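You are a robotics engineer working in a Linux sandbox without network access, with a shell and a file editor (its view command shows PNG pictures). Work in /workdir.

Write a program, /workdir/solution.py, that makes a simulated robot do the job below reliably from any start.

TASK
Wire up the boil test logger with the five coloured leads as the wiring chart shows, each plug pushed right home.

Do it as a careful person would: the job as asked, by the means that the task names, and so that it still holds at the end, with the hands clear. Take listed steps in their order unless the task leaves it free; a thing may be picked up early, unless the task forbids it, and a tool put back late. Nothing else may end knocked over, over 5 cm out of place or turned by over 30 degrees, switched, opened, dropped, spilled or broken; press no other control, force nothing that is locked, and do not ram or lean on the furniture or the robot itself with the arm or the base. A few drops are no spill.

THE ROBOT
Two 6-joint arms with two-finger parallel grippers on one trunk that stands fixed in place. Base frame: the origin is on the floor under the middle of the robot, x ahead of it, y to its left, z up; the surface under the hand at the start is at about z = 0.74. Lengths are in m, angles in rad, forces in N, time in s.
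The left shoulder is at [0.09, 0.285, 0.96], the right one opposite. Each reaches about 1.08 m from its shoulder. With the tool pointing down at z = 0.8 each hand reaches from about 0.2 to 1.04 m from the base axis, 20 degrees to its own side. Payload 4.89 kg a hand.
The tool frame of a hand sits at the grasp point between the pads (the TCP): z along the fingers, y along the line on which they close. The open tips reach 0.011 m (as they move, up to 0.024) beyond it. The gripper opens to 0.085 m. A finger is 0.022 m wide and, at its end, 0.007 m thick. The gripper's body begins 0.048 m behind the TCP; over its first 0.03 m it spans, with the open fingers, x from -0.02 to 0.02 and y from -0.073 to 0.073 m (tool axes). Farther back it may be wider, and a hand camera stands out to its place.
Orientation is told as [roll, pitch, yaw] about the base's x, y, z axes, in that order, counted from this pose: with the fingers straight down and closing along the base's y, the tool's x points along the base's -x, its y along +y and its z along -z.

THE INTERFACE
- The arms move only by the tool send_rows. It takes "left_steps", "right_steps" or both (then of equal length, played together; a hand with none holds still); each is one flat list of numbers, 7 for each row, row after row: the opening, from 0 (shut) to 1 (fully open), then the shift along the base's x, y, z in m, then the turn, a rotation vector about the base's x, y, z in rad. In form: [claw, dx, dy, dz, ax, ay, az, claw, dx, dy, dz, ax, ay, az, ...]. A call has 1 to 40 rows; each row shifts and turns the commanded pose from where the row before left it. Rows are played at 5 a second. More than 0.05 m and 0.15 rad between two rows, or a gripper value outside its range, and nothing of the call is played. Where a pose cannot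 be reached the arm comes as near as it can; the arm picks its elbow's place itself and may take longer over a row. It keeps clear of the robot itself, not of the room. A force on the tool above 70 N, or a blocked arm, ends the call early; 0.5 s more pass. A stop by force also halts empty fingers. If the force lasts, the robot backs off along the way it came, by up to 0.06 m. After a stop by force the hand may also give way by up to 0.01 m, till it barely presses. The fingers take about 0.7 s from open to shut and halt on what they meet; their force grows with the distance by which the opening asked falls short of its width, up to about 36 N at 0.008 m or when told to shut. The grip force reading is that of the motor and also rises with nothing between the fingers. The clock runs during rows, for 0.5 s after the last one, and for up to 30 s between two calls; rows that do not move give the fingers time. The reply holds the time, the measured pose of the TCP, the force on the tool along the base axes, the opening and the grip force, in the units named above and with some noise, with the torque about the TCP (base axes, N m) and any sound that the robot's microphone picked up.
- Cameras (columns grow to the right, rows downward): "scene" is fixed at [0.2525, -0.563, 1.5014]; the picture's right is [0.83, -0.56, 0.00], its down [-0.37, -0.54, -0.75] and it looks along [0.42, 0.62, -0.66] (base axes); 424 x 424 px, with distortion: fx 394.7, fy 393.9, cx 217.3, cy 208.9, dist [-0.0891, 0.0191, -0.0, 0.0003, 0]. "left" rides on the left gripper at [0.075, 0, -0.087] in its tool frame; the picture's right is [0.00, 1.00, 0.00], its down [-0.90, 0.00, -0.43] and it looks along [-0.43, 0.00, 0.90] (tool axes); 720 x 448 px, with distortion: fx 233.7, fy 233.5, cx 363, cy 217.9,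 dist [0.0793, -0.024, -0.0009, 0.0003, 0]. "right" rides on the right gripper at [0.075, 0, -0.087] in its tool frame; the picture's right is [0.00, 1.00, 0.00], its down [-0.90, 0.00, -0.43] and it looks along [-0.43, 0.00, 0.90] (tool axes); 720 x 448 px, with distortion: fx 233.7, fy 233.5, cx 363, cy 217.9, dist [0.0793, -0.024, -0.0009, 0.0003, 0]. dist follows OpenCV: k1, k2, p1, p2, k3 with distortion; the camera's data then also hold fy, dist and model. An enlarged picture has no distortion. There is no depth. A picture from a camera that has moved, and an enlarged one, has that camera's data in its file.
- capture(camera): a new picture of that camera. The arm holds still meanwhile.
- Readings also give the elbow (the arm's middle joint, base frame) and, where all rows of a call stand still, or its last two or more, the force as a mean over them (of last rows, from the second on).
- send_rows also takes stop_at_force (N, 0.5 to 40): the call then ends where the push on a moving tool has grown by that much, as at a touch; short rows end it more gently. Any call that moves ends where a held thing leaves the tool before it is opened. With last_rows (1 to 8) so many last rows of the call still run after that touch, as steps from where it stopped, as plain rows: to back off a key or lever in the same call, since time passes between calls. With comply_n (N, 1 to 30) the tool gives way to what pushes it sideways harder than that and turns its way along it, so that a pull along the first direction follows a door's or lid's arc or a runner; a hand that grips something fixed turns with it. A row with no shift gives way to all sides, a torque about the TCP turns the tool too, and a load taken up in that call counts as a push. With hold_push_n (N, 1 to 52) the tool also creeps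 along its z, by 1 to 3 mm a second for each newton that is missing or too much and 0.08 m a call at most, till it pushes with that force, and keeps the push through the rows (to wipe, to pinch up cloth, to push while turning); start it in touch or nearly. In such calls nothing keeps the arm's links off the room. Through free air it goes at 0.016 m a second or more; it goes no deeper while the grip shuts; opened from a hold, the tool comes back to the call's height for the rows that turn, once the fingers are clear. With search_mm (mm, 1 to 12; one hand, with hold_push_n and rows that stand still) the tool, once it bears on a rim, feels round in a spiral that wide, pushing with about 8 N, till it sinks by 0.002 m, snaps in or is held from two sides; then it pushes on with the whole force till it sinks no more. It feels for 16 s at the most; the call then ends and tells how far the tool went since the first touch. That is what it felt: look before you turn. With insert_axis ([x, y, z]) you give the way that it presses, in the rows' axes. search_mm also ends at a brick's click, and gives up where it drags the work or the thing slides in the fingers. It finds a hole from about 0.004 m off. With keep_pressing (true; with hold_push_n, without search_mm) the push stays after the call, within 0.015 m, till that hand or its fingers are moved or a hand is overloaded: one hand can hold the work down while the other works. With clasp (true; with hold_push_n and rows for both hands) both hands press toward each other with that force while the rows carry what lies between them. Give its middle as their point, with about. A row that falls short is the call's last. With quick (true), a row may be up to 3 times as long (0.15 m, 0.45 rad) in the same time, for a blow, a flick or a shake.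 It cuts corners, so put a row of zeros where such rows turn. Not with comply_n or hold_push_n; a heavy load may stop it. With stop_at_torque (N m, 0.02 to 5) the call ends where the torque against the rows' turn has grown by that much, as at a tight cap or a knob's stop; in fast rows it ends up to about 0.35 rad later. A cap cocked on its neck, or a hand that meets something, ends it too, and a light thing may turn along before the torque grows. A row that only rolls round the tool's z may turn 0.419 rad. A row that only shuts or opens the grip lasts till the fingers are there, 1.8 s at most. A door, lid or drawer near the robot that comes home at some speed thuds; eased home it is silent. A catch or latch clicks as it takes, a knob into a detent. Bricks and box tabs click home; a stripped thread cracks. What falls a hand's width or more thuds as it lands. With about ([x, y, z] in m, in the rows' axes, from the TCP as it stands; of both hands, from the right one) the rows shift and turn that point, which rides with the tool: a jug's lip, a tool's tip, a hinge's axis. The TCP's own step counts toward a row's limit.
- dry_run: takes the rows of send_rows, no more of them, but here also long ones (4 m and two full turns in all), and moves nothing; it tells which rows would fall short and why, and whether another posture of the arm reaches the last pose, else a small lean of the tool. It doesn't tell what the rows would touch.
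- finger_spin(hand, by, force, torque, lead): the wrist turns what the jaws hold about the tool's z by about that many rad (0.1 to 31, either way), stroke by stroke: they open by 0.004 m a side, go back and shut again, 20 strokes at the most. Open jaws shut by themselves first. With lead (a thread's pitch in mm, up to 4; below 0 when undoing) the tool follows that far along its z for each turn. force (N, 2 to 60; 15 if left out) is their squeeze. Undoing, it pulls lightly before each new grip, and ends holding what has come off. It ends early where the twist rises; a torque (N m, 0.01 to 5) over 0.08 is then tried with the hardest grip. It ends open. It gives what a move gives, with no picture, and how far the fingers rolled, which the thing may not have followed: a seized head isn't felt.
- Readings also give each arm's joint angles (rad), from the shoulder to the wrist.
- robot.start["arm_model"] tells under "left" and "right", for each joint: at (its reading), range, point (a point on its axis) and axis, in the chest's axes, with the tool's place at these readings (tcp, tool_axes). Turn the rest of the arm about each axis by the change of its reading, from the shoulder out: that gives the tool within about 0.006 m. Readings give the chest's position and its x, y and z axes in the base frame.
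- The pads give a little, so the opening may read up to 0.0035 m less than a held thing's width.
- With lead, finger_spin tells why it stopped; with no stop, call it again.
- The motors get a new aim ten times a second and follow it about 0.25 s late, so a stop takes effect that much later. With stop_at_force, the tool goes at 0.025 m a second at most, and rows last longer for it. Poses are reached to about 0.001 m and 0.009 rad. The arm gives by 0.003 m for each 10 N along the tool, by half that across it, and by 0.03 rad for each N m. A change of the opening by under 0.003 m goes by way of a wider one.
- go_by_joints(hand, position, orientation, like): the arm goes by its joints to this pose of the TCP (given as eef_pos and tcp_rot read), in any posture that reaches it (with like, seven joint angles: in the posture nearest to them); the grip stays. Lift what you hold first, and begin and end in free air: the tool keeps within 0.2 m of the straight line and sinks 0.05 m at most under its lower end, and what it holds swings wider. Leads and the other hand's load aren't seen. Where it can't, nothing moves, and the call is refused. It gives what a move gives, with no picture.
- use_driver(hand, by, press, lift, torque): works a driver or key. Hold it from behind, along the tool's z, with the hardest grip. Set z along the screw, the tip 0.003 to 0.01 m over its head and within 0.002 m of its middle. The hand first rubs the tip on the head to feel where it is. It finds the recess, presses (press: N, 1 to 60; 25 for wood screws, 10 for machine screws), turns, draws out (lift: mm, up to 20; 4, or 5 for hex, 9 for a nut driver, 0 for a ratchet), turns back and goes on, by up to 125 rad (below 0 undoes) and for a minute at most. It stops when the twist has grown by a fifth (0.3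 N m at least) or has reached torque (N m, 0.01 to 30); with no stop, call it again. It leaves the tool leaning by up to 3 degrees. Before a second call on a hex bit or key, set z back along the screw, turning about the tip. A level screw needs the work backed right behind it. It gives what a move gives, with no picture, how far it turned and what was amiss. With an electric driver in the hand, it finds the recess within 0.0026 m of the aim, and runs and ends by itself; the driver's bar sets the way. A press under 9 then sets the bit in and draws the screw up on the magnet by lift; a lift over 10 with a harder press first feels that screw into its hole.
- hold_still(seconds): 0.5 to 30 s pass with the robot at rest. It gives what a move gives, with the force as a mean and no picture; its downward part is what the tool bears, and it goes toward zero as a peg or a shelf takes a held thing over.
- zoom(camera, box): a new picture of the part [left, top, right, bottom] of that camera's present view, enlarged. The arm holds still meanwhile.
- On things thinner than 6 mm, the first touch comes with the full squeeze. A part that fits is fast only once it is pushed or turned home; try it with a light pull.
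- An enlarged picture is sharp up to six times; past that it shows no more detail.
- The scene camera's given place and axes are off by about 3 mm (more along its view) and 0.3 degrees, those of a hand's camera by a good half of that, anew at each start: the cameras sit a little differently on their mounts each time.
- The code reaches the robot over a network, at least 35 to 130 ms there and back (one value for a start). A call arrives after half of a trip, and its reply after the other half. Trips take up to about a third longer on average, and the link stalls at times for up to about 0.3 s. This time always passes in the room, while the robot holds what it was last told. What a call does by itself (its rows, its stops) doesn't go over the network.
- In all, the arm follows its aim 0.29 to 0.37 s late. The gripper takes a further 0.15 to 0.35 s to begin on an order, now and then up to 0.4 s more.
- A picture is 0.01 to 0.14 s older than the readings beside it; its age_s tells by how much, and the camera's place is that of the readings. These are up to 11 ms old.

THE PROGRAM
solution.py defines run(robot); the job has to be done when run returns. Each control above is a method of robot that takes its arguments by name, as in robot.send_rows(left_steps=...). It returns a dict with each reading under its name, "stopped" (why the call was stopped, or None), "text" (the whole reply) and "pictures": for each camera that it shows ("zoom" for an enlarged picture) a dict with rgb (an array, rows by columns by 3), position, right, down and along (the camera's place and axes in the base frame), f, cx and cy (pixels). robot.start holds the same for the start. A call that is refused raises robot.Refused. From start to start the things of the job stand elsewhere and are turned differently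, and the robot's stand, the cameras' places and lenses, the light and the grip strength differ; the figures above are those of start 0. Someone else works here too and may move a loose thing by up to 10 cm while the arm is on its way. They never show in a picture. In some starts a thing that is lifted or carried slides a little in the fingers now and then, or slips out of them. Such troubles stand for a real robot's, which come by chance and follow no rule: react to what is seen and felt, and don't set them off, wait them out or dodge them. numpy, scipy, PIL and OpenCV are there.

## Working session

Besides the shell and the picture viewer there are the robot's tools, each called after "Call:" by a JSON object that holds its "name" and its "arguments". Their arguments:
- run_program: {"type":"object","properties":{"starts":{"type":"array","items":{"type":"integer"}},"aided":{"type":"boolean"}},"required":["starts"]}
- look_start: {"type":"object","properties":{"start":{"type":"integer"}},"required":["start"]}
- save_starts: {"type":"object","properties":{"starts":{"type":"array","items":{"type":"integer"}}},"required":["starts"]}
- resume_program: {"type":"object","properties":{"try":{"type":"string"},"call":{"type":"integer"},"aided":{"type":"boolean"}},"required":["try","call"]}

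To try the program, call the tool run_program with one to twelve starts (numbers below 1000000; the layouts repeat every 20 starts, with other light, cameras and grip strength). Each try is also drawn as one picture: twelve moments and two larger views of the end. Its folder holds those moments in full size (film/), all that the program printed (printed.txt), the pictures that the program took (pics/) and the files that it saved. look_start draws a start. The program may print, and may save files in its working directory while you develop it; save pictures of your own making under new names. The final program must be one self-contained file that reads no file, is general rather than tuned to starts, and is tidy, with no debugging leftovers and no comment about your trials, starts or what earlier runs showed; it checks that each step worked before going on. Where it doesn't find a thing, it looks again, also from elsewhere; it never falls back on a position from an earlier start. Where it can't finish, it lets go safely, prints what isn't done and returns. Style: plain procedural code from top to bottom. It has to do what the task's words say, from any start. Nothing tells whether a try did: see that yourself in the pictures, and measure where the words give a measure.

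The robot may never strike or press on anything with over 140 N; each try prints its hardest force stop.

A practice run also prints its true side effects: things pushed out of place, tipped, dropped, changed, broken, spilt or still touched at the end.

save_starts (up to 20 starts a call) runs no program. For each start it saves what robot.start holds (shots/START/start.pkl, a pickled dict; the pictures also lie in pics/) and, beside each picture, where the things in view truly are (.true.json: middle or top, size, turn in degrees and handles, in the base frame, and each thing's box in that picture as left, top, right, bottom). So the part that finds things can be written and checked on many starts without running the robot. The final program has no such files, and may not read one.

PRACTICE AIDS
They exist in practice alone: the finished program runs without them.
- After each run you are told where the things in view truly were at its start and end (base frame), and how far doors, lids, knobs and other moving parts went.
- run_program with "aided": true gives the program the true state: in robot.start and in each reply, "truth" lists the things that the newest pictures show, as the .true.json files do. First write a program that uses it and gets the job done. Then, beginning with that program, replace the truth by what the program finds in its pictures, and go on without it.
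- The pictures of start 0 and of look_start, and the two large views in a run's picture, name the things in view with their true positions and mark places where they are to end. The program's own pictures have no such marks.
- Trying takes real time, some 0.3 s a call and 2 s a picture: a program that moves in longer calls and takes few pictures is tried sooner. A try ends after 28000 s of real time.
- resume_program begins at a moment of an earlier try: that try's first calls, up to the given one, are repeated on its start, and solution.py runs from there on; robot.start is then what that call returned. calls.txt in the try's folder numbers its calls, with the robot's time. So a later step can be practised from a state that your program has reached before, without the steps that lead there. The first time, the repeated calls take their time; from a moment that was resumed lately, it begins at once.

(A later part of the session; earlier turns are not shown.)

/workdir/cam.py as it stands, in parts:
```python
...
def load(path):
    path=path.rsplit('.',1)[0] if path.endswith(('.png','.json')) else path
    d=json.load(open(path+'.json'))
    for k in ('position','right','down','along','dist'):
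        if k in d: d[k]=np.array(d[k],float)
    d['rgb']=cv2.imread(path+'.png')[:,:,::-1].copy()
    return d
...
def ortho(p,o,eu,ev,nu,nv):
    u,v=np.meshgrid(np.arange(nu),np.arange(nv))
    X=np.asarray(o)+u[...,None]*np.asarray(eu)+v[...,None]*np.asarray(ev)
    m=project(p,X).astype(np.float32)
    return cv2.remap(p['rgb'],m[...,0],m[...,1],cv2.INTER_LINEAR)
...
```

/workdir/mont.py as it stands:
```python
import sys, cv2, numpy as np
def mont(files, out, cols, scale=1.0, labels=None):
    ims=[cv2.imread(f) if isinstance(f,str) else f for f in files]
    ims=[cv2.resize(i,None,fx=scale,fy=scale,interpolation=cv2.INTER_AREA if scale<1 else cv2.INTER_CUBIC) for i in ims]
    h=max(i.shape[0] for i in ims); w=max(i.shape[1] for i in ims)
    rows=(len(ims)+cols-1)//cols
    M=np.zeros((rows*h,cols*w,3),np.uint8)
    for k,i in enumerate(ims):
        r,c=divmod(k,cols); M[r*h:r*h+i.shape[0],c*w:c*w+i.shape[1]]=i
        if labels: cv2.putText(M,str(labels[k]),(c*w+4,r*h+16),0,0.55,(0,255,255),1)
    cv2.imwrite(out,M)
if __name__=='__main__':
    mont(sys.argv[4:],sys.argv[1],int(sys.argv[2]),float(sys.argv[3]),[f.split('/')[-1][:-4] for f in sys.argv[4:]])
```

View /workdir/v/a.png

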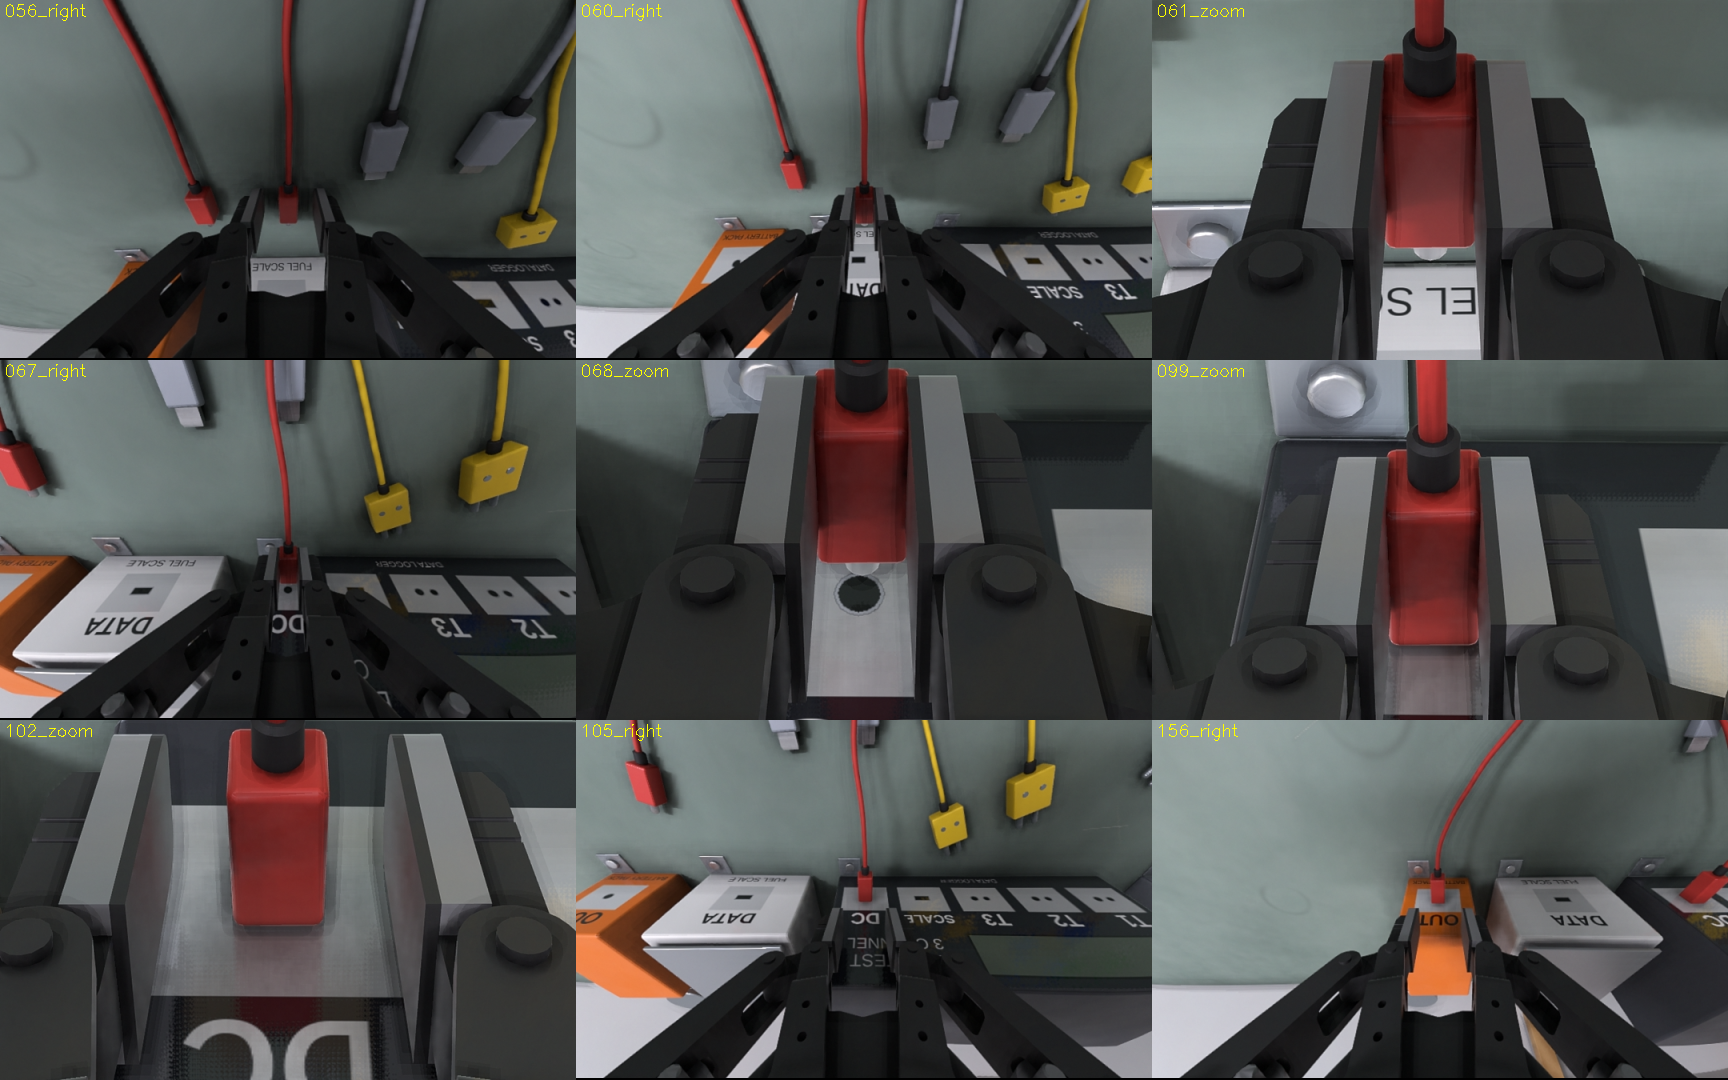

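```bash
cd /workdir; mkdir -p src; cat > src/10_head.py <<'E'
"""Wires the boil test logger: five coloured leads, ten plugs, as the wiring chart shows."""
import itertools

import cv2
import numpy as np
from scipy import ndimage
from scipy.optimize import least_squares, minimize
from scipy.spatial.transform import Rotation

# ---------------------------------------------------------------- the things (lengths in m)

WIRING = {"blue": ("WATER", "T1"), "yellow": ("FLAME", "T3"), "green": ("AIR", "T2"),
          "grey": ("DATA", "SCALE"), "red": ("OUT", "DC")}

# The panel frame: origin at the logger's middle socket, x into the boxes, y to the left, z up.
SOCKETS = {"WATER": 0.325, "FLAME": 0.270, "AIR": 0.215, "T1": 0.110, "T2": 0.055, "T3": 0.0,
           "SCALE": -0.055, "DC": -0.110, "DATA": -0.225, "OUT": -0.345}
SOCKET_HEIGHT = 0.040
PLATE = (0.044, 0.034)
# Each box: y from, y to, top, colour of its face.
BOXES = [(0.185, 0.355, 0.045, (100, 105, 115)), (-0.140, 0.140, 0.080, (30, 32, 38)),
         (-0.280, -0.170, 0.050, (175, 175, 178)), (-0.380, -0.310, 0.045, (175, 75, 15))]

# The plug frame: origin in the middle of the body, x toward the pins, z up.
THERMO = dict(size=(0.030, 0.025, 0.013), pin=0.014, pin_width=0.016, holes=(0.0055, -0.0055))
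PLUGS = {"blue": THERMO, "yellow": THERMO, "green": THERMO,
         "grey": dict(size=(0.028, 0.017, 0.010), pin=0.009, pin_width=0.012, holes=(0.0,)),
         "red": dict(size=(0.028, 0.013, 0.013), pin=0.010, pin_width=0.0055, holes=(0.0,))}
COLOUR_OF = {socket: colour for colour, pair in WIRING.items() for socket in pair}
BOOT_LENGTH, BOOT_RADIUS, CABLE_RADIUS = 0.008, 0.0033, 0.00175

# ---------------------------------------------------------------- the robot

HANDS = ("left", "right")
SIDE = {"left": 1, "right": -1}
BENCH_GUESS = 0.74
FULL_OPEN = 0.085
TOOL_DOWN = np.diag([-1.0, 1.0, -1.0])
UP = np.array([0.0, 0.0, 1.0])

E
cat > src/20_geom.py <<'E'

# ---------------------------------------------------------------- geometry and cameras

def turn(roll=0.0, pitch=0.0, yaw=0.0):
    return Rotation.from_euler("xyz", [roll, pitch, yaw]).as_matrix()


def tool_axes(roll=0.0, pitch=0.0, yaw=0.0):
    return turn(roll, pitch, yaw) @ TOOL_DOWN


def wrap(angle):
    return (angle + np.pi) % (2 * np.pi) - np.pi


def camera_axes(pic):
    return np.array([pic["right"], pic["down"], pic["along"]], float)


def remounted(pic, error):
    """The picture with its camera shifted and turned by the error of its mount."""
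    axes = camera_axes(pic)
    right, down, along = Rotation.from_rotvec(error[3:]).as_matrix().T @ axes
    return dict(pic, position=pic["position"] + error[:3] @ axes, right=right, down=down, along=along)


def slopes(pic, points):
    local = (np.asarray(points, float) - pic["position"]) @ camera_axes(pic).T
    depth = np.maximum(local[..., 2], 1e-3)
    return local[..., 0] / depth, local[..., 1] / depth


def project(pic, points):
    x, y = slopes(pic, points)
    if "dist" in pic:
        k1, k2, p1, p2, k3 = pic["dist"]
        r2 = np.minimum(x * x + y * y, 3.5)
        gain = 1 + r2 * (k1 + r2 * (k2 + r2 * k3))
        x, y = (x * gain + 2 * p1 * x * y + p2 * (r2 + 2 * x * x),
                y * gain + 2 * p2 * x * y + p1 * (r2 + 2 * y * y))
    return np.stack([pic["f"] * x + pic["cx"], pic.get("fy", pic["f"]) * y + pic["cy"]], -1)


def in_picture(pic, pixels, margin=1):
    height, width = pic["rgb"].shape[:2]
    u, v = pixels[..., 0], pixels[..., 1]
    return (u >= margin) & (v >= margin) & (u < width - 1 - margin) & (v < height - 1 - margin)


def behind_open_fingers(pic, points):
    x, y = slopes(pic, points)
    x = np.abs(x)
    return ((y > 0.08) & (x > 0.29) & (x < 0.66)) | ((y > 0.31) & (x > 0.27)) | (y > 0.56)


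def sample(image, pixels):
    """The image's values at an array of pixel places."""
    flat = np.asarray(pixels, np.float32).reshape(-1, 2)
    count = len(flat)
    flat = np.pad(flat, ((0, -count % 256), (0, 0))).reshape(-1, 256, 2)
    values = cv2.remap(image, flat, None, cv2.INTER_LINEAR, borderMode=cv2.BORDER_REPLICATE)
    return values.reshape((-1,) + image.shape[2:])[:count].reshape(pixels.shape[:-1] + image.shape[2:])


def grid(first, second):
    return np.meshgrid(first, second, indexing="ij")

E
cat > src/40_panel.py <<'E'

# ---------------------------------------------------------------- finding the sockets

def panel_pattern():
    """Points over the fronts of the boxes, in the panel frame, and their colours."""
    y, z = (a.ravel() for a in grid(np.arange(-0.378, 0.355, 0.006), np.arange(-0.033, 0.022, 0.006)))
    colour = np.full((len(y), 3), np.nan)
    for low, high, _, face in BOXES:
        colour[(y > low) & (y < high)] = face
    for place in SOCKETS.values():
        colour[(abs(y - place) < PLATE[0] / 2) & (abs(z) < PLATE[1] / 2)] = (145, 147, 150)
    keep = ~np.isnan(colour[:, 0])
    return np.stack([0 * y, y, z], -1)[keep], colour[keep]


def panel_likeness(pics, points, colours):
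    """How well the pictures show those colours at each set of points (sets by points by 3)."""
    total, weight = 0.0, 0.0
    for pic in pics:
        pixels = project(pic, points)
        seen = (in_picture(pic, pixels) & ~behind_open_fingers(pic, points))[..., None].astype(np.float32)
        count = seen.sum((1, 2)) + 1e-6
        found = sample(pic["rgb"], pixels).astype(np.float32)
        found = (found - (found * seen).sum(1, keepdims=True) / count[:, None, None]) * seen
        wanted = (colours - (colours * seen).sum(1, keepdims=True) / count[:, None, None]) * seen
        spread = np.sqrt((found ** 2).sum((1, 2)) * (wanted ** 2).sum((1, 2))) + 1e-6
        total, weight = total + count * (found * wanted).sum((1, 2)) / spread, weight + count
    return total / np.maximum(weight, 0.35 * len(pics) * len(colours))


def find_panel(pics):
    """The row of boxes as (x, y, yaw) of the panel frame, or None."""
    points, colours = panel_pattern()
    colours = colours.astype(np.float32)

    def likeness(poses, every=1):
        poses = np.atleast_2d(poses)
        heading = np.stack([-np.sin(poses[:, 2]), np.cos(poses[:, 2]), 0 * poses[:, 2]], -1)
        origin = np.c_[poses[:, :2], np.full(len(poses), BENCH_GUESS + SOCKET_HEIGHT)]
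        some = points[::every]
        placed = origin[:, None] + some[None, :, 1:2] * heading[:, None] + some[None, :, 2:] * UP
        return panel_likeness(pics, placed, colours[::every])

    poses = np.array(list(itertools.product(np.arange(0.6, 1.03, 0.02), np.arange(-0.2, 0.33, 0.015),
                                            np.arange(-0.24, 0.25, 0.08))))
    scores = np.concatenate([likeness(part, 7) for part in np.array_split(poses, 10)])
    fits = [minimize(lambda pose: -likeness(pose)[0], start, method="Nelder-Mead",
                     options=dict(initial_simplex=start + np.r_[[[0, 0, 0]], np.diag([0.01, 0.01, 0.04])],
                                  xatol=5e-4, fatol=1e-3))
            for start in poses[np.argsort(-scores)[:6]]]
    best = min(fits, key=lambda fit: fit.fun)
    print(f"panel at {np.round(best.x, 3)}, likeness {-best.fun:.2f}")
    return best.x if -best.fun > 0.55 else None

E
cat > build.sh <<'E'
#!/bin/bash
cd /workdir; cat src/[0-8]*.py > core.py; cat core.py src/${1:-90_run.py} > solution.py; python3 -m py_compile solution.py
E
chmod +x build.sh; cat src/[0-8]*.py > core.py; cat > t4.py <<'E'
from core import *
import pickle,time
for s in range(20):
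    d=pickle.load(open(f'shots/{s}/start.pkl','rb'))['pictures']
    t=time.time(); print(s,end=' '); find_panel([d['left'],d['right']])
print(time.time()-t)
E
python3 t4.py
```

```text
0 panel at [ 0.739  0.077 -0.001], likeness 0.77
1 panel at [ 0.84   0.078 -0.005], likeness 0.85
2 panel at [ 0.936  0.019 -0.026], likeness 0.63
3 panel at [ 0.741  0.078 -0.001], likeness 0.79
4 panel at [ 0.836  0.025 -0.13 ], likeness 0.58
5 panel at [ 0.792  0.03  -0.002], likeness 0.79
6 panel at [ 0.838  0.027 -0.002], likeness 0.84
7 panel at [ 0.89   0.08  -0.003], likeness 0.88
8 panel at [0.899 0.062 0.1  ], likeness 0.65
9 panel at [0.737 0.029 0.003], likeness 0.86
10 panel at [ 0.839  0.029 -0.006], likeness 0.82
11 panel at [ 0.853  0.019 -0.041], likeness 0.64
12 panel at [ 0.787  0.079 -0.002], likeness 0.84
13 panel at [ 0.788  0.079 -0.002], likeness 0.80
14 panel at [0.787 0.03  0.002], likeness 0.81
15 panel at [0.838 0.075 0.143], likeness 0.65
16 panel at [0.851 0.02  0.003], likeness 0.66
17 panel at [0.789 0.031 0.004], likeness 0.86
18 panel at [ 0.888  0.029 -0.   ], likeness 0.89
19 panel at [0.741 0.034 0.006], likeness 0.81
0.3469099998474121
```

```bash
cd /workdir; sed -i 's/np.arange(0.6, 1.03, 0.02), np.arange(-0.2, 0.33, 0.015)/np.arange(0.6, 1.03, 0.01), np.arange(-0.2, 0.33, 0.012)/; s/np.arange(-0.24, 0.25, 0.08)/np.arange(-0.2, 0.21, 0.04)/; s/np.array_split(poses, 10)/np.array_split(poses, 40)/; s/np.argsort(-scores)\[:6\]/np.argsort(-scores)[:10]/; s/> 0.55 else/> 0.7 else/' src/40_panel.py; cat src/[0-8]*.py > core.py; python3 t4.py | cut -c1-60 | paste - -
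```

```text
0 panel at [ 0.739  0.077 -0.001], likeness 0.77	1 panel at [ 0.84   0.078 -0.005], likeness 0.85
2 panel at [ 0.791  0.03  -0.003], likeness 0.82	3 panel at [ 0.741  0.078 -0.   ], likeness 0.79
4 panel at [0.788 0.03  0.001], likeness 0.86	5 panel at [0.792 0.029 0.   ], likeness 0.79
6 panel at [ 0.838  0.027 -0.002], likeness 0.84	7 panel at [ 0.89   0.079 -0.003], likeness 0.88
8 panel at [0.791 0.08  0.002], likeness 0.78	9 panel at [0.737 0.029 0.003], likeness 0.86
10 panel at [ 0.839  0.029 -0.006], likeness 0.82	11 panel at [ 0.788  0.031 -0.   ], likeness 0.84
12 panel at [ 0.787  0.079 -0.003], likeness 0.84	13 panel at [ 0.788  0.079 -0.002], likeness 0.80
14 panel at [0.787 0.03  0.002], likeness 0.81	15 panel at [0.789 0.081 0.003], likeness 0.82
16 panel at [0.788 0.03  0.004], likeness 0.84	17 panel at [0.789 0.031 0.004], likeness 0.86
18 panel at [0.888 0.029 0.   ], likeness 0.89	19 panel at [0.741 0.034 0.006], likeness 0.81
1.061704397201538	
```

```bash
cd /workdir; cat > src/30_arm.py <<'E'

# ---------------------------------------------------------------- moving and looking

def new_state(robot):
    """All that the program knows: the last readings, each hand's commanded pose, and what it has measured."""
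    start = robot.start
    return dict(robot=robot, reading=start,
                aim={hand: dict(at=np.array(start[hand + "_eef_pos"], float),
                                axes=tool_axes(*start[hand + "_tcp_rot"]), opening=FULL_OPEN) for hand in HANDS},
                mount={hand: np.zeros(6) for hand in HANDS})


def measured(state, hand):
    reading = state["reading"]
    return np.array(reading[hand + "_eef_pos"], float), tool_axes(*reading[hand + "_tcp_rot"])


def force(state, hand):
    return np.array(state["reading"][hand + "_force"], float)


def rows_to(state, hand, at=None, axes=None, opening=None, step=0.035, swing=0.12):
    """Rows that take the commanded pose straight to the given one."""
    aim = state["aim"][hand]
    at = aim["at"] if at is None else np.asarray(at, float)
    axes = aim["axes"] if axes is None else axes
    opening = aim["opening"] if opening is None else opening
    shift, rotation = at - aim["at"], Rotation.from_matrix(axes @ aim["axes"].T).as_rotvec()
    count = int(np.ceil(max(np.linalg.norm(shift) / step, np.linalg.norm(rotation) / swing, 1e-3)))
    aim.update(at=at, axes=axes, opening=opening)
    return [[opening / FULL_OPEN, *(shift / count), *(rotation / count)]] * count


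def still_rows(state, hand, count):
    return [[state["aim"][hand]["opening"] / FULL_OPEN, 0, 0, 0, 0, 0, 0]] * count


def play(state, hand, rows, **options):
    """Sends rows to one hand. False if they were cut short; the aim is then where the hand stands."""
    for first in range(0, len(rows), 40):
        steps = [float(value) for row in rows[first:first + 40] for value in row]
        state["reading"] = state["robot"].send_rows(**{hand + "_steps": steps}, **options)
        aim, (at, axes) = state["aim"][hand], measured(state, hand)
        stopped = state["reading"]["stopped"]
        if stopped or "hold_push_n" in options:
            aim["at"] = at
        if stopped and "measured one" in stopped or Rotation.from_matrix(axes @ aim["axes"].T).magnitude() > 0.15:
            aim.update(at=at, axes=axes)
        if stopped:
            return False
    return True


def move(state, hand, at=None, axes=None, opening=None, step=0.035, settle=2):
    rows = rows_to(state, hand, at, axes, opening, step)
    return play(state, hand, rows + still_rows(state, hand, settle))


def trim(state, hand, point, goal, within=0.0004, tries=3):
    """Nudges the hand until a point of the tool frame is measured at the goal. Gives the distance left."""
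    for attempt in range(tries + 1):
        at, axes = measured(state, hand)
        error = goal - (at + axes @ point)
        if np.linalg.norm(error) < within or attempt == tries or np.linalg.norm(error) > 0.01:
            return np.linalg.norm(error)
        move(state, hand, state["aim"][hand]["at"] + (0.7 if attempt else 1.0) * error, settle=1)


def set_fingers(state, hand, opening):
    state["aim"][hand]["opening"] = opening
    play(state, hand, still_rows(state, hand, 5))
    return state["reading"][hand + "_gripper_width"]


def look(state, hand):
    pic = state["robot"].capture(camera=hand)["pictures"][hand]
    return remounted(pic, state["mount"][hand])


def hand_camera(state, hand):
    """The hand's camera as it stands now, without taking a picture."""
    first = state["robot"].start["pictures"][hand]
    first_at = np.array(state["robot"].start[hand + "_eef_pos"], float)
    at, axes = measured(state, hand)
    change = axes @ tool_axes(*state["robot"].start[hand + "_tcp_rot"]).T
    return dict(first, position=at + change @ (first["position"] - first_at),
                **{name: change @ first[name] for name in ("right", "down", "along")})


def look_closely(state, hand, point, half_width):
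    """An enlarged picture round a point, reaching half_width (m) to either side."""
    camera = remounted(hand_camera(state, hand), state["mount"][hand])
    height, width = camera["rgb"].shape[:2]
    half = np.clip(camera["f"] * half_width / np.linalg.norm(point - camera["position"]), width / 12, width / 3)
    half = np.array([half, half * height / width])
    middle = np.clip(project(camera, point), half, np.array([width, height]) - half)
    box = [int(value) for value in np.r_[middle - half, middle + half]]
    return remounted(state["robot"].zoom(camera=hand, box=box)["pictures"]["zoom"], state["mount"][hand])

E
cat >> src/40_panel.py <<'E'

def on_panel(state, point):
    """A point of the panel frame in the base frame."""
    return state["origin"] + np.asarray(point, float) @ turn(yaw=state["yaw"]).T


def hole_places(socket):
    return [np.array([0.0, SOCKETS[socket] + offset, 0.0]) for offset in PLUGS[COLOUR_OF[socket]]["holes"]]


def find_holes(state, pic, socket):
    """The pixels of a socket's holes, from left to right; none unless all are seen as dark spots on the plate."""
    pitch = 0.00025
    down, across = grid(np.arange(-56, 57) * pitch, np.arange(-84, 85) * pitch)
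    points = on_panel(state, np.stack([0 * down, SOCKETS[socket] - across, -down], -1))
    pixels = project(pic, points)
    if not in_picture(pic, pixels).all() or behind_open_fingers(pic, points[30:-30, 30:-30]).any():
        return []
    grey = sample(pic["rgb"], pixels).astype(np.float32).mean(-1)
    light, dark = np.percentile(grey, 60), grey[25:-25, 30:-30].min()
    if dark > 0.7 * light:
        return []
    spots, _ = ndimage.label(grey < (light + dark) / 2)
    rim = np.r_[spots[0], spots[-1], spots[:, 0], spots[:, -1]]
    darkness = np.clip(2 * (light - grey) / (light - dark) - 0.5, 0, 1)
    middles = [ndimage.center_of_mass(darkness * ndimage.binary_dilation(spots == spot, iterations=4))
               for spot in range(1, spots.max() + 1)
               if spot not in rim and 8e-6 < (spots == spot).sum() * pitch ** 2 < 1.3e-4]
    if len(middles) != len(hole_places(socket)):
        return []
    return [project(pic, on_panel(state, [0, SOCKETS[socket] - (column - 84) * pitch, (56 - row) * pitch]))
            for row, column in sorted(middles, key=lambda middle: middle[1])]


def fit_panel_and_mounts(state, views):
    """Fits the panel's pose and the errors of both camera mounts to the holes seen in the views."""
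    sightings = []
    for hand, pic in views:
        seen = [(socket, place, pixel) for socket in SOCKETS
                for place, pixel in zip(hole_places(socket), find_holes(state, remounted(pic, state["mount"][hand]), socket))]
        if seen:
            sightings.append((hand, pic, *map(np.array, zip(*seen))))

    def adopt(values):
        state.update(origin=values[:3], yaw=values[3], mount=dict(left=values[4:10], right=values[10:]))

    def misses():
        return [project(remounted(pic, state["mount"][hand]), on_panel(state, places)) - pixels
                for hand, pic, _, places, pixels in sightings]

    def residuals(values):
        adopt(values)
        return np.concatenate([miss.ravel() for miss in misses()] + [values[4:] * 50])

    start = np.r_[state["origin"], state["yaw"], state["mount"]["left"], state["mount"]["right"]]
    adopt(least_squares(residuals, start, x_scale=1e-3, loss="soft_l1", f_scale=0.3).x)
    counts = dict.fromkeys(SOCKETS, 0)
    for (_, _, sockets, _, _), miss in zip(sightings, misses()):
        for socket in set(sockets[np.linalg.norm(miss, axis=1) < 1.0]):
            counts[socket] += 1
    print("fit", np.round(state["origin"], 4), round(state["yaw"], 4), np.round(state["mount"]["left"] * 1e3, 1), np.round(state["mount"]["right"] * 1e3, 1), list(counts.values()), np.concatenate(misses()).std().round(2))
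    return counts


def park(state, hand):
    """Takes a hand up and out to its own side, clear of the things and of the other arm."""
    at = state["aim"][hand]["at"]
    rows = rows_to(state, hand, [at[0], at[1], max(at[2], BENCH_GUESS + 0.16)])
    rows += rows_to(state, hand, [0.5, 0.42 * SIDE[hand], BENCH_GUESS + 0.3], tool_axes(), FULL_OPEN, step=0.045)
    return play(state, hand, rows)


def survey_panel(state):
    """Finds the boxes from afar, then measures the sockets and the camera mounts from close by."""
    pics = [state["robot"].start["pictures"][hand] for hand in HANDS]
    pose = find_panel(pics)
    for x, y, pitch in ((0.55, 0.2, -0.6), (0.62, 0.3, -0.7), (0.48, 0.16, -0.5)):
        if pose is not None:
            break
        for hand in HANDS:
            move(state, hand, [x, y * SIDE[hand], BENCH_GUESS + 0.25], tool_axes(pitch=pitch))
        pose = find_panel([look(state, hand) for hand in HANDS])
    if pose is None:
        return False
    state.update(origin=np.r_[pose[:2], BENCH_GUESS + SOCKET_HEIGHT], yaw=pose[2])
    # Each view: y in the panel frame, distance from the panel, height, roll, pitch, yaw.
    stations = dict(left=[(0.27, 0.08, 0.06, 0, -0.6, 0), (0.24, 0.07, 0.04, 0, -0.4, 0.5), (0.16, 0.07, 0.07, 0.45, -0.8, 0),
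                          (0.09, 0.08, 0.03, 0, -0.15, -0.5), (0.03, 0.07, 0.06, -0.45, -0.7, 0)],
                    right=[(-0.32, 0.08, 0.06, 0, -0.6, 0), (-0.25, 0.07, 0.04, 0, -0.4, -0.5), (-0.17, 0.07, 0.07, -0.45, -0.8, 0),
                           (-0.11, 0.08, 0.03, 0, -0.15, 0.5), (-0.03, 0.07, 0.06, 0.45, -0.7, 0)])
    views = []
    park(state, "right")
    for aside in (0.0, 0.03):
        for hand in HANDS:
            for y, distance, height, roll, pitch, yaw in stations[hand]:
                move(state, hand, on_panel(state, [-distance - aside, y - aside, height]),
                     tool_axes(roll, pitch, yaw + state["yaw"]), FULL_OPEN, settle=3)
                views.append((hand, state["robot"].capture(camera=hand)["pictures"][hand]))
            park(state, hand)
        fit_panel_and_mounts(state, views)
        if min(fit_panel_and_mounts(state, views).values()) >= 2:
            state["bench"] = state["origin"][2] - SOCKET_HEIGHT
            return True
    return False

E
cat > src/91_aided.py <<'E'

import json
LOG = []
def snap(state, hand, tag):
    r = state["robot"].capture(camera=hand)
    p = r["pictures"][hand]
    LOG.append(dict(tag=tag, hand=hand, position=list(map(float, p["position"])), truth=r.get("truth"), mount=list(state["mount"][hand]), origin=list(state["origin"]), yaw=state["yaw"]))
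    json.dump(LOG, open("log.json", "w"))
    return r["truth"]

def true_plugs(truth, colour):
    out = []
    things = truth["things"] if isinstance(truth, dict) else truth
    for t in things:
        if t["name"] == colour + " plug":
            h = np.radians(t["yaw"] + 90)
            k = PLUGS[colour]
            at = np.array(t["centre"]) - (k["pin"] - BOOT_LENGTH) / 2 * np.array([np.cos(h), np.sin(h), 0])
            out.append(dict(at=at, yaw=h, tilt=t["tilt"]))
    return out

LEAN = 0.25
def run(robot):
    state = new_state(robot)
    if not survey_panel(state):
        print("no panel"); return
    for colour in ("green", "blue", "yellow", "grey", "red"):
        hand = "left" if PLUGS[colour] is THERMO else "right"
        k = PLUGS[colour]
        todo = list(WIRING[colour])
        while todo:
            y = np.mean([SOCKETS[s] for s in WIRING[colour]])
            move(state, hand, on_panel(state, [-0.16, y, 0.2]), tool_axes(), FULL_OPEN)
            truth = snap(state, hand, "survey")
            plugs = [p for p in true_plugs(truth, colour) if p["at"][2] < 0.765]
            print(colour, [(np.round(p["at"], 3).tolist(), round(np.degrees(p["yaw"])), p["tilt"]) for p in plugs])
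            if not plugs: break
            plugs.sort(key=lambda p: -p["at"][1]); todo.sort(key=lambda s: -SOCKETS[s])
            plug, socket = min(zip(plugs, todo), key=lambda ps: abs(ps[0]["at"][1] - on_panel(state, [0, SOCKETS[ps[1]], 0])[1]))
            todo.remove(socket)
            if abs(wrap(plug["yaw"])) > 1.3: print("too turned"); continue
            axes = tool_axes(0, -LEAN, plug["yaw"])
            fwd = turn(yaw=plug["yaw"])[:, 0]
            plug["at"][2] = state["bench"] + k["size"][2] / 2
            tip = plug["at"] - 0.001 * fwd; tip[2] = state["bench"] + 0.0012 + 0.011 * np.sin(LEAN)
            pad = np.array([0, 0, 0.024])
            at = tip - axes @ pad
            move(state, hand, at + 0.06 * UP - 0.015 * fwd, axes, k["size"][1] + 0.016)
            look_closely(state, hand, plug["at"], 0.045)
            move(state, hand, at + 0.018 * UP)
            trim(state, hand, pad, tip + 0.018 * UP, 0.0007, 2)
            ok = move(state, hand, state["aim"][hand]["at"] - 0.018 * UP, step=0.008)
            f0 = force(state, hand)
            w = set_fingers(state, hand, 0.0)
            t, a = measured(state, hand)
            held = a.T @ (plug["at"] + (k["size"][0] / 2 + k["pin"]) * fwd - t); held[1] = 0
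            print("  grip", w, f0, force(state, hand), "held", np.round(held, 4))
            move(state, hand, state["aim"][hand]["at"] + 0.06 * UP - 0.01 * fwd, step=0.015)
            look_closely(state, hand, state["aim"][hand]["at"] + axes @ held - 0.02 * fwd, 0.035)
            axes = tool_axes(0, -LEAN, state["yaw"]); inward = turn(yaw=state["yaw"])[:, 0]
            hole = on_panel(state, [0, SOCKETS[socket], 0])
            rows = rows_to(state, hand, hole - 0.02 * inward + 0.03 * UP - axes @ held, axes, step=0.02)
            rows += rows_to(state, hand, hole - 0.005 * inward - axes @ held, step=0.015)
            play(state, hand, rows + still_rows(state, hand, 2))
            e = trim(state, hand, held, hole - 0.005 * inward)
            look_closely(state, hand, hole - 0.02 * inward, 0.035)
            def depth():
                t, a = measured(state, hand); return (t + a @ held - hole) @ inward
            play(state, hand, rows_to(state, hand, state["aim"][hand]["at"] + (0.005 + k["pin"] + 0.012) * inward, step=0.0015), stop_at_force=22)
            print(f"  {socket} trim {e*1e3:.1f} depth {depth()*1e3:.1f} of {k['pin']*1e3} F", force(state, hand), state["reading"][hand + "_gripper_width"], state["reading"].get("sound"))
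            set_fingers(state, hand, k["size"][1] + 0.014)
            look_closely(state, hand, hole - 0.02 * inward, 0.035)
            move(state, hand, state["aim"][hand]["at"] + 0.05 * UP - 0.005 * inward, step=0.02, settle=0)
        if colour in ("yellow", "red"):
            move(state, hand, on_panel(state, [-0.16, y, 0.2]), tool_axes(), FULL_OPEN)
            snap(state, hand, "end")
            park(state, hand)
E
./build.sh 91_aided.py
```

```text
(no output)
```

Call:
{"name": "run_program", "arguments": {"starts": [0,4], "aided": true}}

```text
start 0: the program ran to its end; ended at 296 s after 199 calls; force stops 0; side effects: none; picture: runs/007_start0/film.png
truly, at the start (base frame, m): green lead middle [0.463, 0.368, 0.743]; green plug middle [0.586, 0.357, 0.746], turned -109.0 degrees; green plug middle [0.566, 0.301, 0.746], turned -109.0 degrees; blue lead middle [0.532, 0.269, 0.743]; blue plug middle [0.657, 0.249, 0.746], turned -120.0 degrees; blue plug middle [0.627, 0.197, 0.746], turned -120.0 degrees; yellow lead middle [0.567, 0.018, 0.744]; yellow plug middle [0.66, 0.1, 0.746], turned -64.0 degrees; yellow plug middle [0.686, 0.046, 0.746], turned -63.0 degrees; grey lead middle [0.489, -0.065, 0.743]; grey plug middle [0.604, -0.03, 0.745], turned -88.0 degrees; grey plug middle [0.608, -0.085, 0.745], turned -86.0 degrees; red lead middle [0.537, -0.165, 0.743]; red plug middle [0.654, -0.137, 0.746], turned -91.0 degrees; red plug middle [0.653, -0.197, 0.746], turned -91.0 degrees
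truly, at the end (base frame, m): green lead middle [0.616, 0.219, 0.757]; green plug middle [0.728, 0.295, 0.78], turned -90.0 degrees; green plug middle [0.728, 0.135, 0.78], turned -90.0 degrees; blue lead middle [0.623, 0.292, 0.76]; blue plug middle [0.728, 0.405, 0.78], turned -90.0 degrees; blue plug middle [0.728, 0.19, 0.78], turned -90.0 degrees; yellow lead middle [0.635, 0.208, 0.761]; yellow plug middle [0.728, 0.35, 0.78], turned -90.0 degrees; yellow plug middle [0.728, 0.08, 0.78], turned -90.0 degrees; grey lead middle [0.618, 0.008, 0.752]; grey plug middle [0.624, 0.108, 0.746], turned -165.0 degrees; grey plug middle [0.726, -0.145, 0.78], turned -90.0 degrees; red lead middle [0.626, -0.148, 0.76]; red plug middle [0.727, -0.03, 0.78], turned -90.0 degrees; red plug middle [0.727, -0.265, 0.78], turned -90.0 degrees
panel at [ 0.739  0.077 -0.001], likeness 0.77
fit [0.7403 0.0807 0.7801] -0.0006 [ 1.6 -1.2  1.  -1.9 -0.4 -1.1] [ 2.3  3.2 -2.7  0.9  3.9  1.5] [3, 4, 3, 4, 4, 3, 4, 3, 3, 2] 0.24
fit [0.7403 0.0807 0.7801] -0.0006 [ 1.6 -1.2  1.  -1.9 -0.4 -1.1] [ 2.3  3.2 -2.7  0.9  3.9  1.5] [3, 4, 3, 4, 4, 3, 4, 3, 3, 2] 0.24
green [([0.583, 0.358, 0.746], -19, 90), ([0.563, 0.302, 0.746], -19, 90)]
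  grip 0.025 [-0.3  0.5  0.5] [-0.4  0.4  0.8] held [-0.0297  0.      0.0301]
  AIR trim 0.6 depth 13.6 of 14.0 F [ 0.5 -0.4 -1.6] 0.025 None
green [([0.563, 0.302, 0.746], -19, 90)]
  grip 0.025 [1.4 0.2 1. ] [-0.1  0.3  4.6] held [-0.0291  0.      0.03  ]
  T2 trim 0.3 depth 9.9 of 14.0 F [-1.3 -2.3 -2.8] 0.0246 None
blue [([0.654, 0.25, 0.746], -29, 90), ([0.624, 0.198, 0.746], -30, 90)]
  grip 0.0249 [-0.5 -0.4 -0.5] [-0.4 -0.4  0.3] held [-0.0302  0.      0.0284]
  T1 trim 0.3 depth 13.5 of 14.0 F [-1.5 -0.4 -1.5] 0.0249 None
blue [([0.654, 0.25, 0.746], -29, 90)]
  grip 0.0254 [ 0.2 -0.5  0.1] [ 0.6 -0.7  0. ] held [-0.0304  0.      0.0295]
  WATER trim 0.5 depth 13.5 of 14.0 F [-1.7 -0.4 -1.1] 0.0248 None
yellow [([0.657, 0.099, 0.746], 26, 90), ([0.683, 0.045, 0.746], 27, 90)]
  grip 0.0252 [-0.4  0.4 -0.1] [ 1.  -1.3  1. ] held [-0.0297  0.      0.0295]
  T3 trim 0.7 depth 14.0 of 14.0 F [-1.3 -2.  -0.5] 0.0248 None
yellow [([0.668, 0.106, 0.746], -2, 90)]
  grip 0.0251 [-0.1  0.2  0.1] [-0.1 -0.4  0.1] held [-0.0307  0.      0.0277]
  FLAME trim 0.4 depth 11.3 of 14.0 F [-3.7 -1.9  1.1] 0.0248 None
grey [([0.623, 0.107, 0.745], -72, 89), ([0.608, -0.079, 0.745], -47, 90)]
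  grip 0.0169 [ 0.6 -0.4 -0.1] [0.3 0.5 0.7] held [-0.0242  0.      0.0306]
  DATA trim 0.2 depth 9.3 of 9.0 F [-2.6 -0.9  0. ] 0.0169 None
grey [([0.624, 0.108, 0.746], -75, 87)]
too turned
red [([0.653, -0.137, 0.746], -1, 90), ([0.652, -0.197, 0.746], -1, 90)]
  grip 0.0129 [0.1 0.1 0.5] [-0.1  0.8  1. ] held [-0.0259  0.      0.0273]
  OUT trim 0.6 depth 9.8 of 10.0 F [-2.1 -2.5  0. ] 0.0129 None
red [([0.654, -0.137, 0.746], 8, 90)]
  grip 0.0134 [ 0.3 -0.2 -0.6] [-0.3  1.   1. ] held [-0.0258  0.      0.0279]
  DC trim 0.7 depth 9.2 of 10.0 F [-2.   1.9 -0.1] 0.0134 None

start 4: the program ran to its end; ended at 324 s after 216 calls; force stops 0; side effects: none; picture: runs/007_start4/film.png
truly, at the start (base frame, m): green lead middle [0.621, 0.367, 0.743]; green plug middle [0.736, 0.414, 0.746], turned -82.0 degrees; green plug middle [0.744, 0.354, 0.746], turned -82.0 degrees; blue lead middle [0.601, 0.167, 0.744]; blue plug middle [0.685, 0.256, 0.746], turned -59.0 degrees; blue plug middle [0.719, 0.206, 0.746], turned -59.0 degrees; yellow lead middle [0.59, 0.129, 0.743]; yellow plug middle [0.713, 0.137, 0.747], turned -96.0 degrees; yellow plug middle [0.702, 0.079, 0.746], turned -99.0 degrees; grey lead middle [0.59, -0.134, 0.742]; grey plug middle [0.685, -0.059, 0.745], turned -66.0 degrees; grey plug middle [0.709, -0.114, 0.745], turned -66.0 degrees; red lead middle [0.606, -0.269, 0.743]; red plug middle [0.717, -0.221, 0.746], turned -81.0 degrees; red plug middle [0.727, -0.28, 0.746], turned -81.0 degrees; tin of split pins middle [0.995, -0.35, 0.766], turned -104.0 degrees
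truly, at the end (base frame, m): green lead middle [0.729, 0.174, 0.816]; green plug middle [0.776, 0.244, 0.78], turned -86.0 degrees; green plug middle [0.774, 0.087, 0.78], turned -95.0 degrees; blue lead middle [0.74, 0.263, 0.776]; blue plug middle [0.778, 0.355, 0.78], turned -90.0 degrees; blue plug middle [0.778, 0.14, 0.78], turned -90.0 degrees; yellow lead middle [0.673, 0.16, 0.753]; yellow plug middle [0.759, 0.256, 0.749], turned -113.0 degrees; yellow plug middle [0.778, 0.03, 0.78], turned -90.0 degrees; grey lead middle [0.661, -0.095, 0.751]; grey plug middle [0.776, -0.025, 0.78], turned -90.0 degrees; grey plug middle [0.764, -0.196, 0.745], turned -115.0 degrees; red lead middle [0.676, -0.198, 0.76]; red plug middle [0.777, -0.08, 0.78], turned -90.0 degrees; red plug middle [0.777, -0.315, 0.78], turned -90.0 degrees
panel at [0.788 0.03  0.001], likeness 0.86
fit [0.7901 0.0313 0.7801] 0.0008 [ 1.3  2.   3.1 -0.3 -0.2  2.9] [ 1.6  3.3 -1.8  3.2 -0.6 -0.1] [3, 4, 3, 4, 4, 3, 4, 3, 3, 3] 0.2
fit [0.7901 0.0313 0.7801] 0.0008 [ 1.3  2.   3.1 -0.3 -0.2  2.9] [ 1.6  3.3 -1.8  3.2 -0.6 -0.1] [3, 4, 3, 4, 4, 3, 4, 3, 3, 3] 0.2
green [([0.733, 0.414, 0.746], 8, 90), ([0.741, 0.354, 0.746], 8, 90)]
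  grip 0.0248 [ 0.8 -0.7 -0.5] [-0.1 -0.8  0.6] held [-0.0298  0.      0.0297]
  AIR trim 0.8 depth 14.7 of 14.0 F [-2.9 -1.6  1.1] 0.0248 None
green [([0.742, 0.351, 0.746], 34, 90)]
  grip 0.0249 [-0.3  0.   0.2] [ 0.2 -0.6  0.2] held [-0.0298  0.      0.0293]
  T2 trim 0.7 depth 13.1 of 14.0 F [-1.4 -2.6 -0.6] 0.0251 None
blue [([0.682, 0.254, 0.746], 31, 90), ([0.716, 0.204, 0.746], 31, 90)]
  grip 0.0249 [-0.1  0.3  0.2] [-0.3 -0.3 -0.3] held [-0.0299  0.      0.0291]
  T1 trim 0.6 depth 14.5 of 14.0 F [-0.8  0.1 -0.7] 0.0249 None
blue [([0.682, 0.254, 0.746], 31, 90)]
  grip 0.0246 [-0.3 -0.6 -0.1] [ 0.1 -0.6  0.8] held [-0.0295  0.      0.0283]
  WATER trim 0.5 depth 14.0 of 14.0 F [-1.5 -2.  -1. ] 0.0246 None
yellow [([0.716, 0.138, 0.747], -30, 90), ([0.699, 0.08, 0.746], -11, 90)]
  grip 0.0248 [-0.1 -0.6  0.3] [0.1 0.  0.3] held [-0.0292  0.      0.028 ]
  T3 trim 0.5 depth 13.6 of 14.0 F [-1.4  0.1  2.1] 0.0248 None
yellow [([0.717, 0.14, 0.746], -36, 90)]
  grip 0.0253 [0.  0.6 0.8] [0.2 1.7 0.9] held [-0.0297  0.      0.0289]
  FLAME trim 19.9 depth 12.3 of 14.0 F [ -5.9 -12.1   3.6] 0.0253 None
grey [([0.685, -0.059, 0.745], 24, 90), ([0.709, -0.114, 0.745], 24, 90)]
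  grip 0.0167 [ 1.   0.3 -0.3] [-0.3  0.3  0.4] held [-0.0237  0.      0.0295]
  SCALE trim 0.1 depth 8.9 of 9.0 F [-0.3 -1.1 -1.2] 0.0167 None
grey [([0.711, -0.114, 0.745], 16, 90)]
  grip 0.0169 [-0.1  0.1  0.4] [-0.6 -0.1  0.6] held [-0.0231  0.      0.0289]
  DATA trim 0.7 depth 0.2 of 9.0 F [-0.9 -0.3 -0.9] 0.0169 None
red [([0.716, -0.221, 0.746], 9, 90), ([0.726, -0.28, 0.746], 9, 90)]
  grip 0.0131 [0.1 0.  0.4] [ 0.7 -0.7 -0.6] held [-0.0247  0.      0.0279]
  OUT trim 0.6 depth 9.3 of 10.0 F [-3.1 -2.9 -0.1] 0.0131 None
red [([0.716, -0.221, 0.746], 9, 90)]
  grip 0.0126 [-0.6  0.2 -0.2] [-0.3  0.7  0.2] held [-0.0247  0.      0.028 ]
  DC trim 0.1 depth 9.3 of 10.0 F [-2.9 -1.9  0.4] 0.0126 None
```

```bash
cd /workdir; cat > surv.py <<'E'
import sys,glob,json,cv2,numpy as np
from cam import *
from mont import mont
def top(p,x0,y0,res=0.001):
    return ortho(p,[x0+0.04,y0+0.42,0.745],[0,-res,0],[-res,0,0],int(0.84/res),int(0.40/res))
run=sys.argv[1]
L=json.load(open(run+'/log.json')); ims=[];lab=[]
fs=[f for f in sorted(glob.glob(run+'/pics/*.png')) if 'zoom' not in f and 'scene' not in f]
k=0
for f in fs:
    p=load(f)
    if k<len(L) and np.allclose(p['position'],L[k]['position'],atol=2e-4):
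        o=L[k]['origin']; im=ortho(p,[o[0]+0.05,p['position'][1]+0.25,0.745],[0,-0.001,0],[-0.001,0,0],500,370)
        ims.append(np.clip(im[:,:,::-1]*1.3,0,255).astype(np.uint8)); lab.append(f[-13:]); k+=1
mont(ims,'v/a.png',4,0.9,lab)
E
python3 surv.py runs/007_start0; cp v/a.png v/b.png; python3 surv.py runs/007_start4
```

```text
(no output)
```

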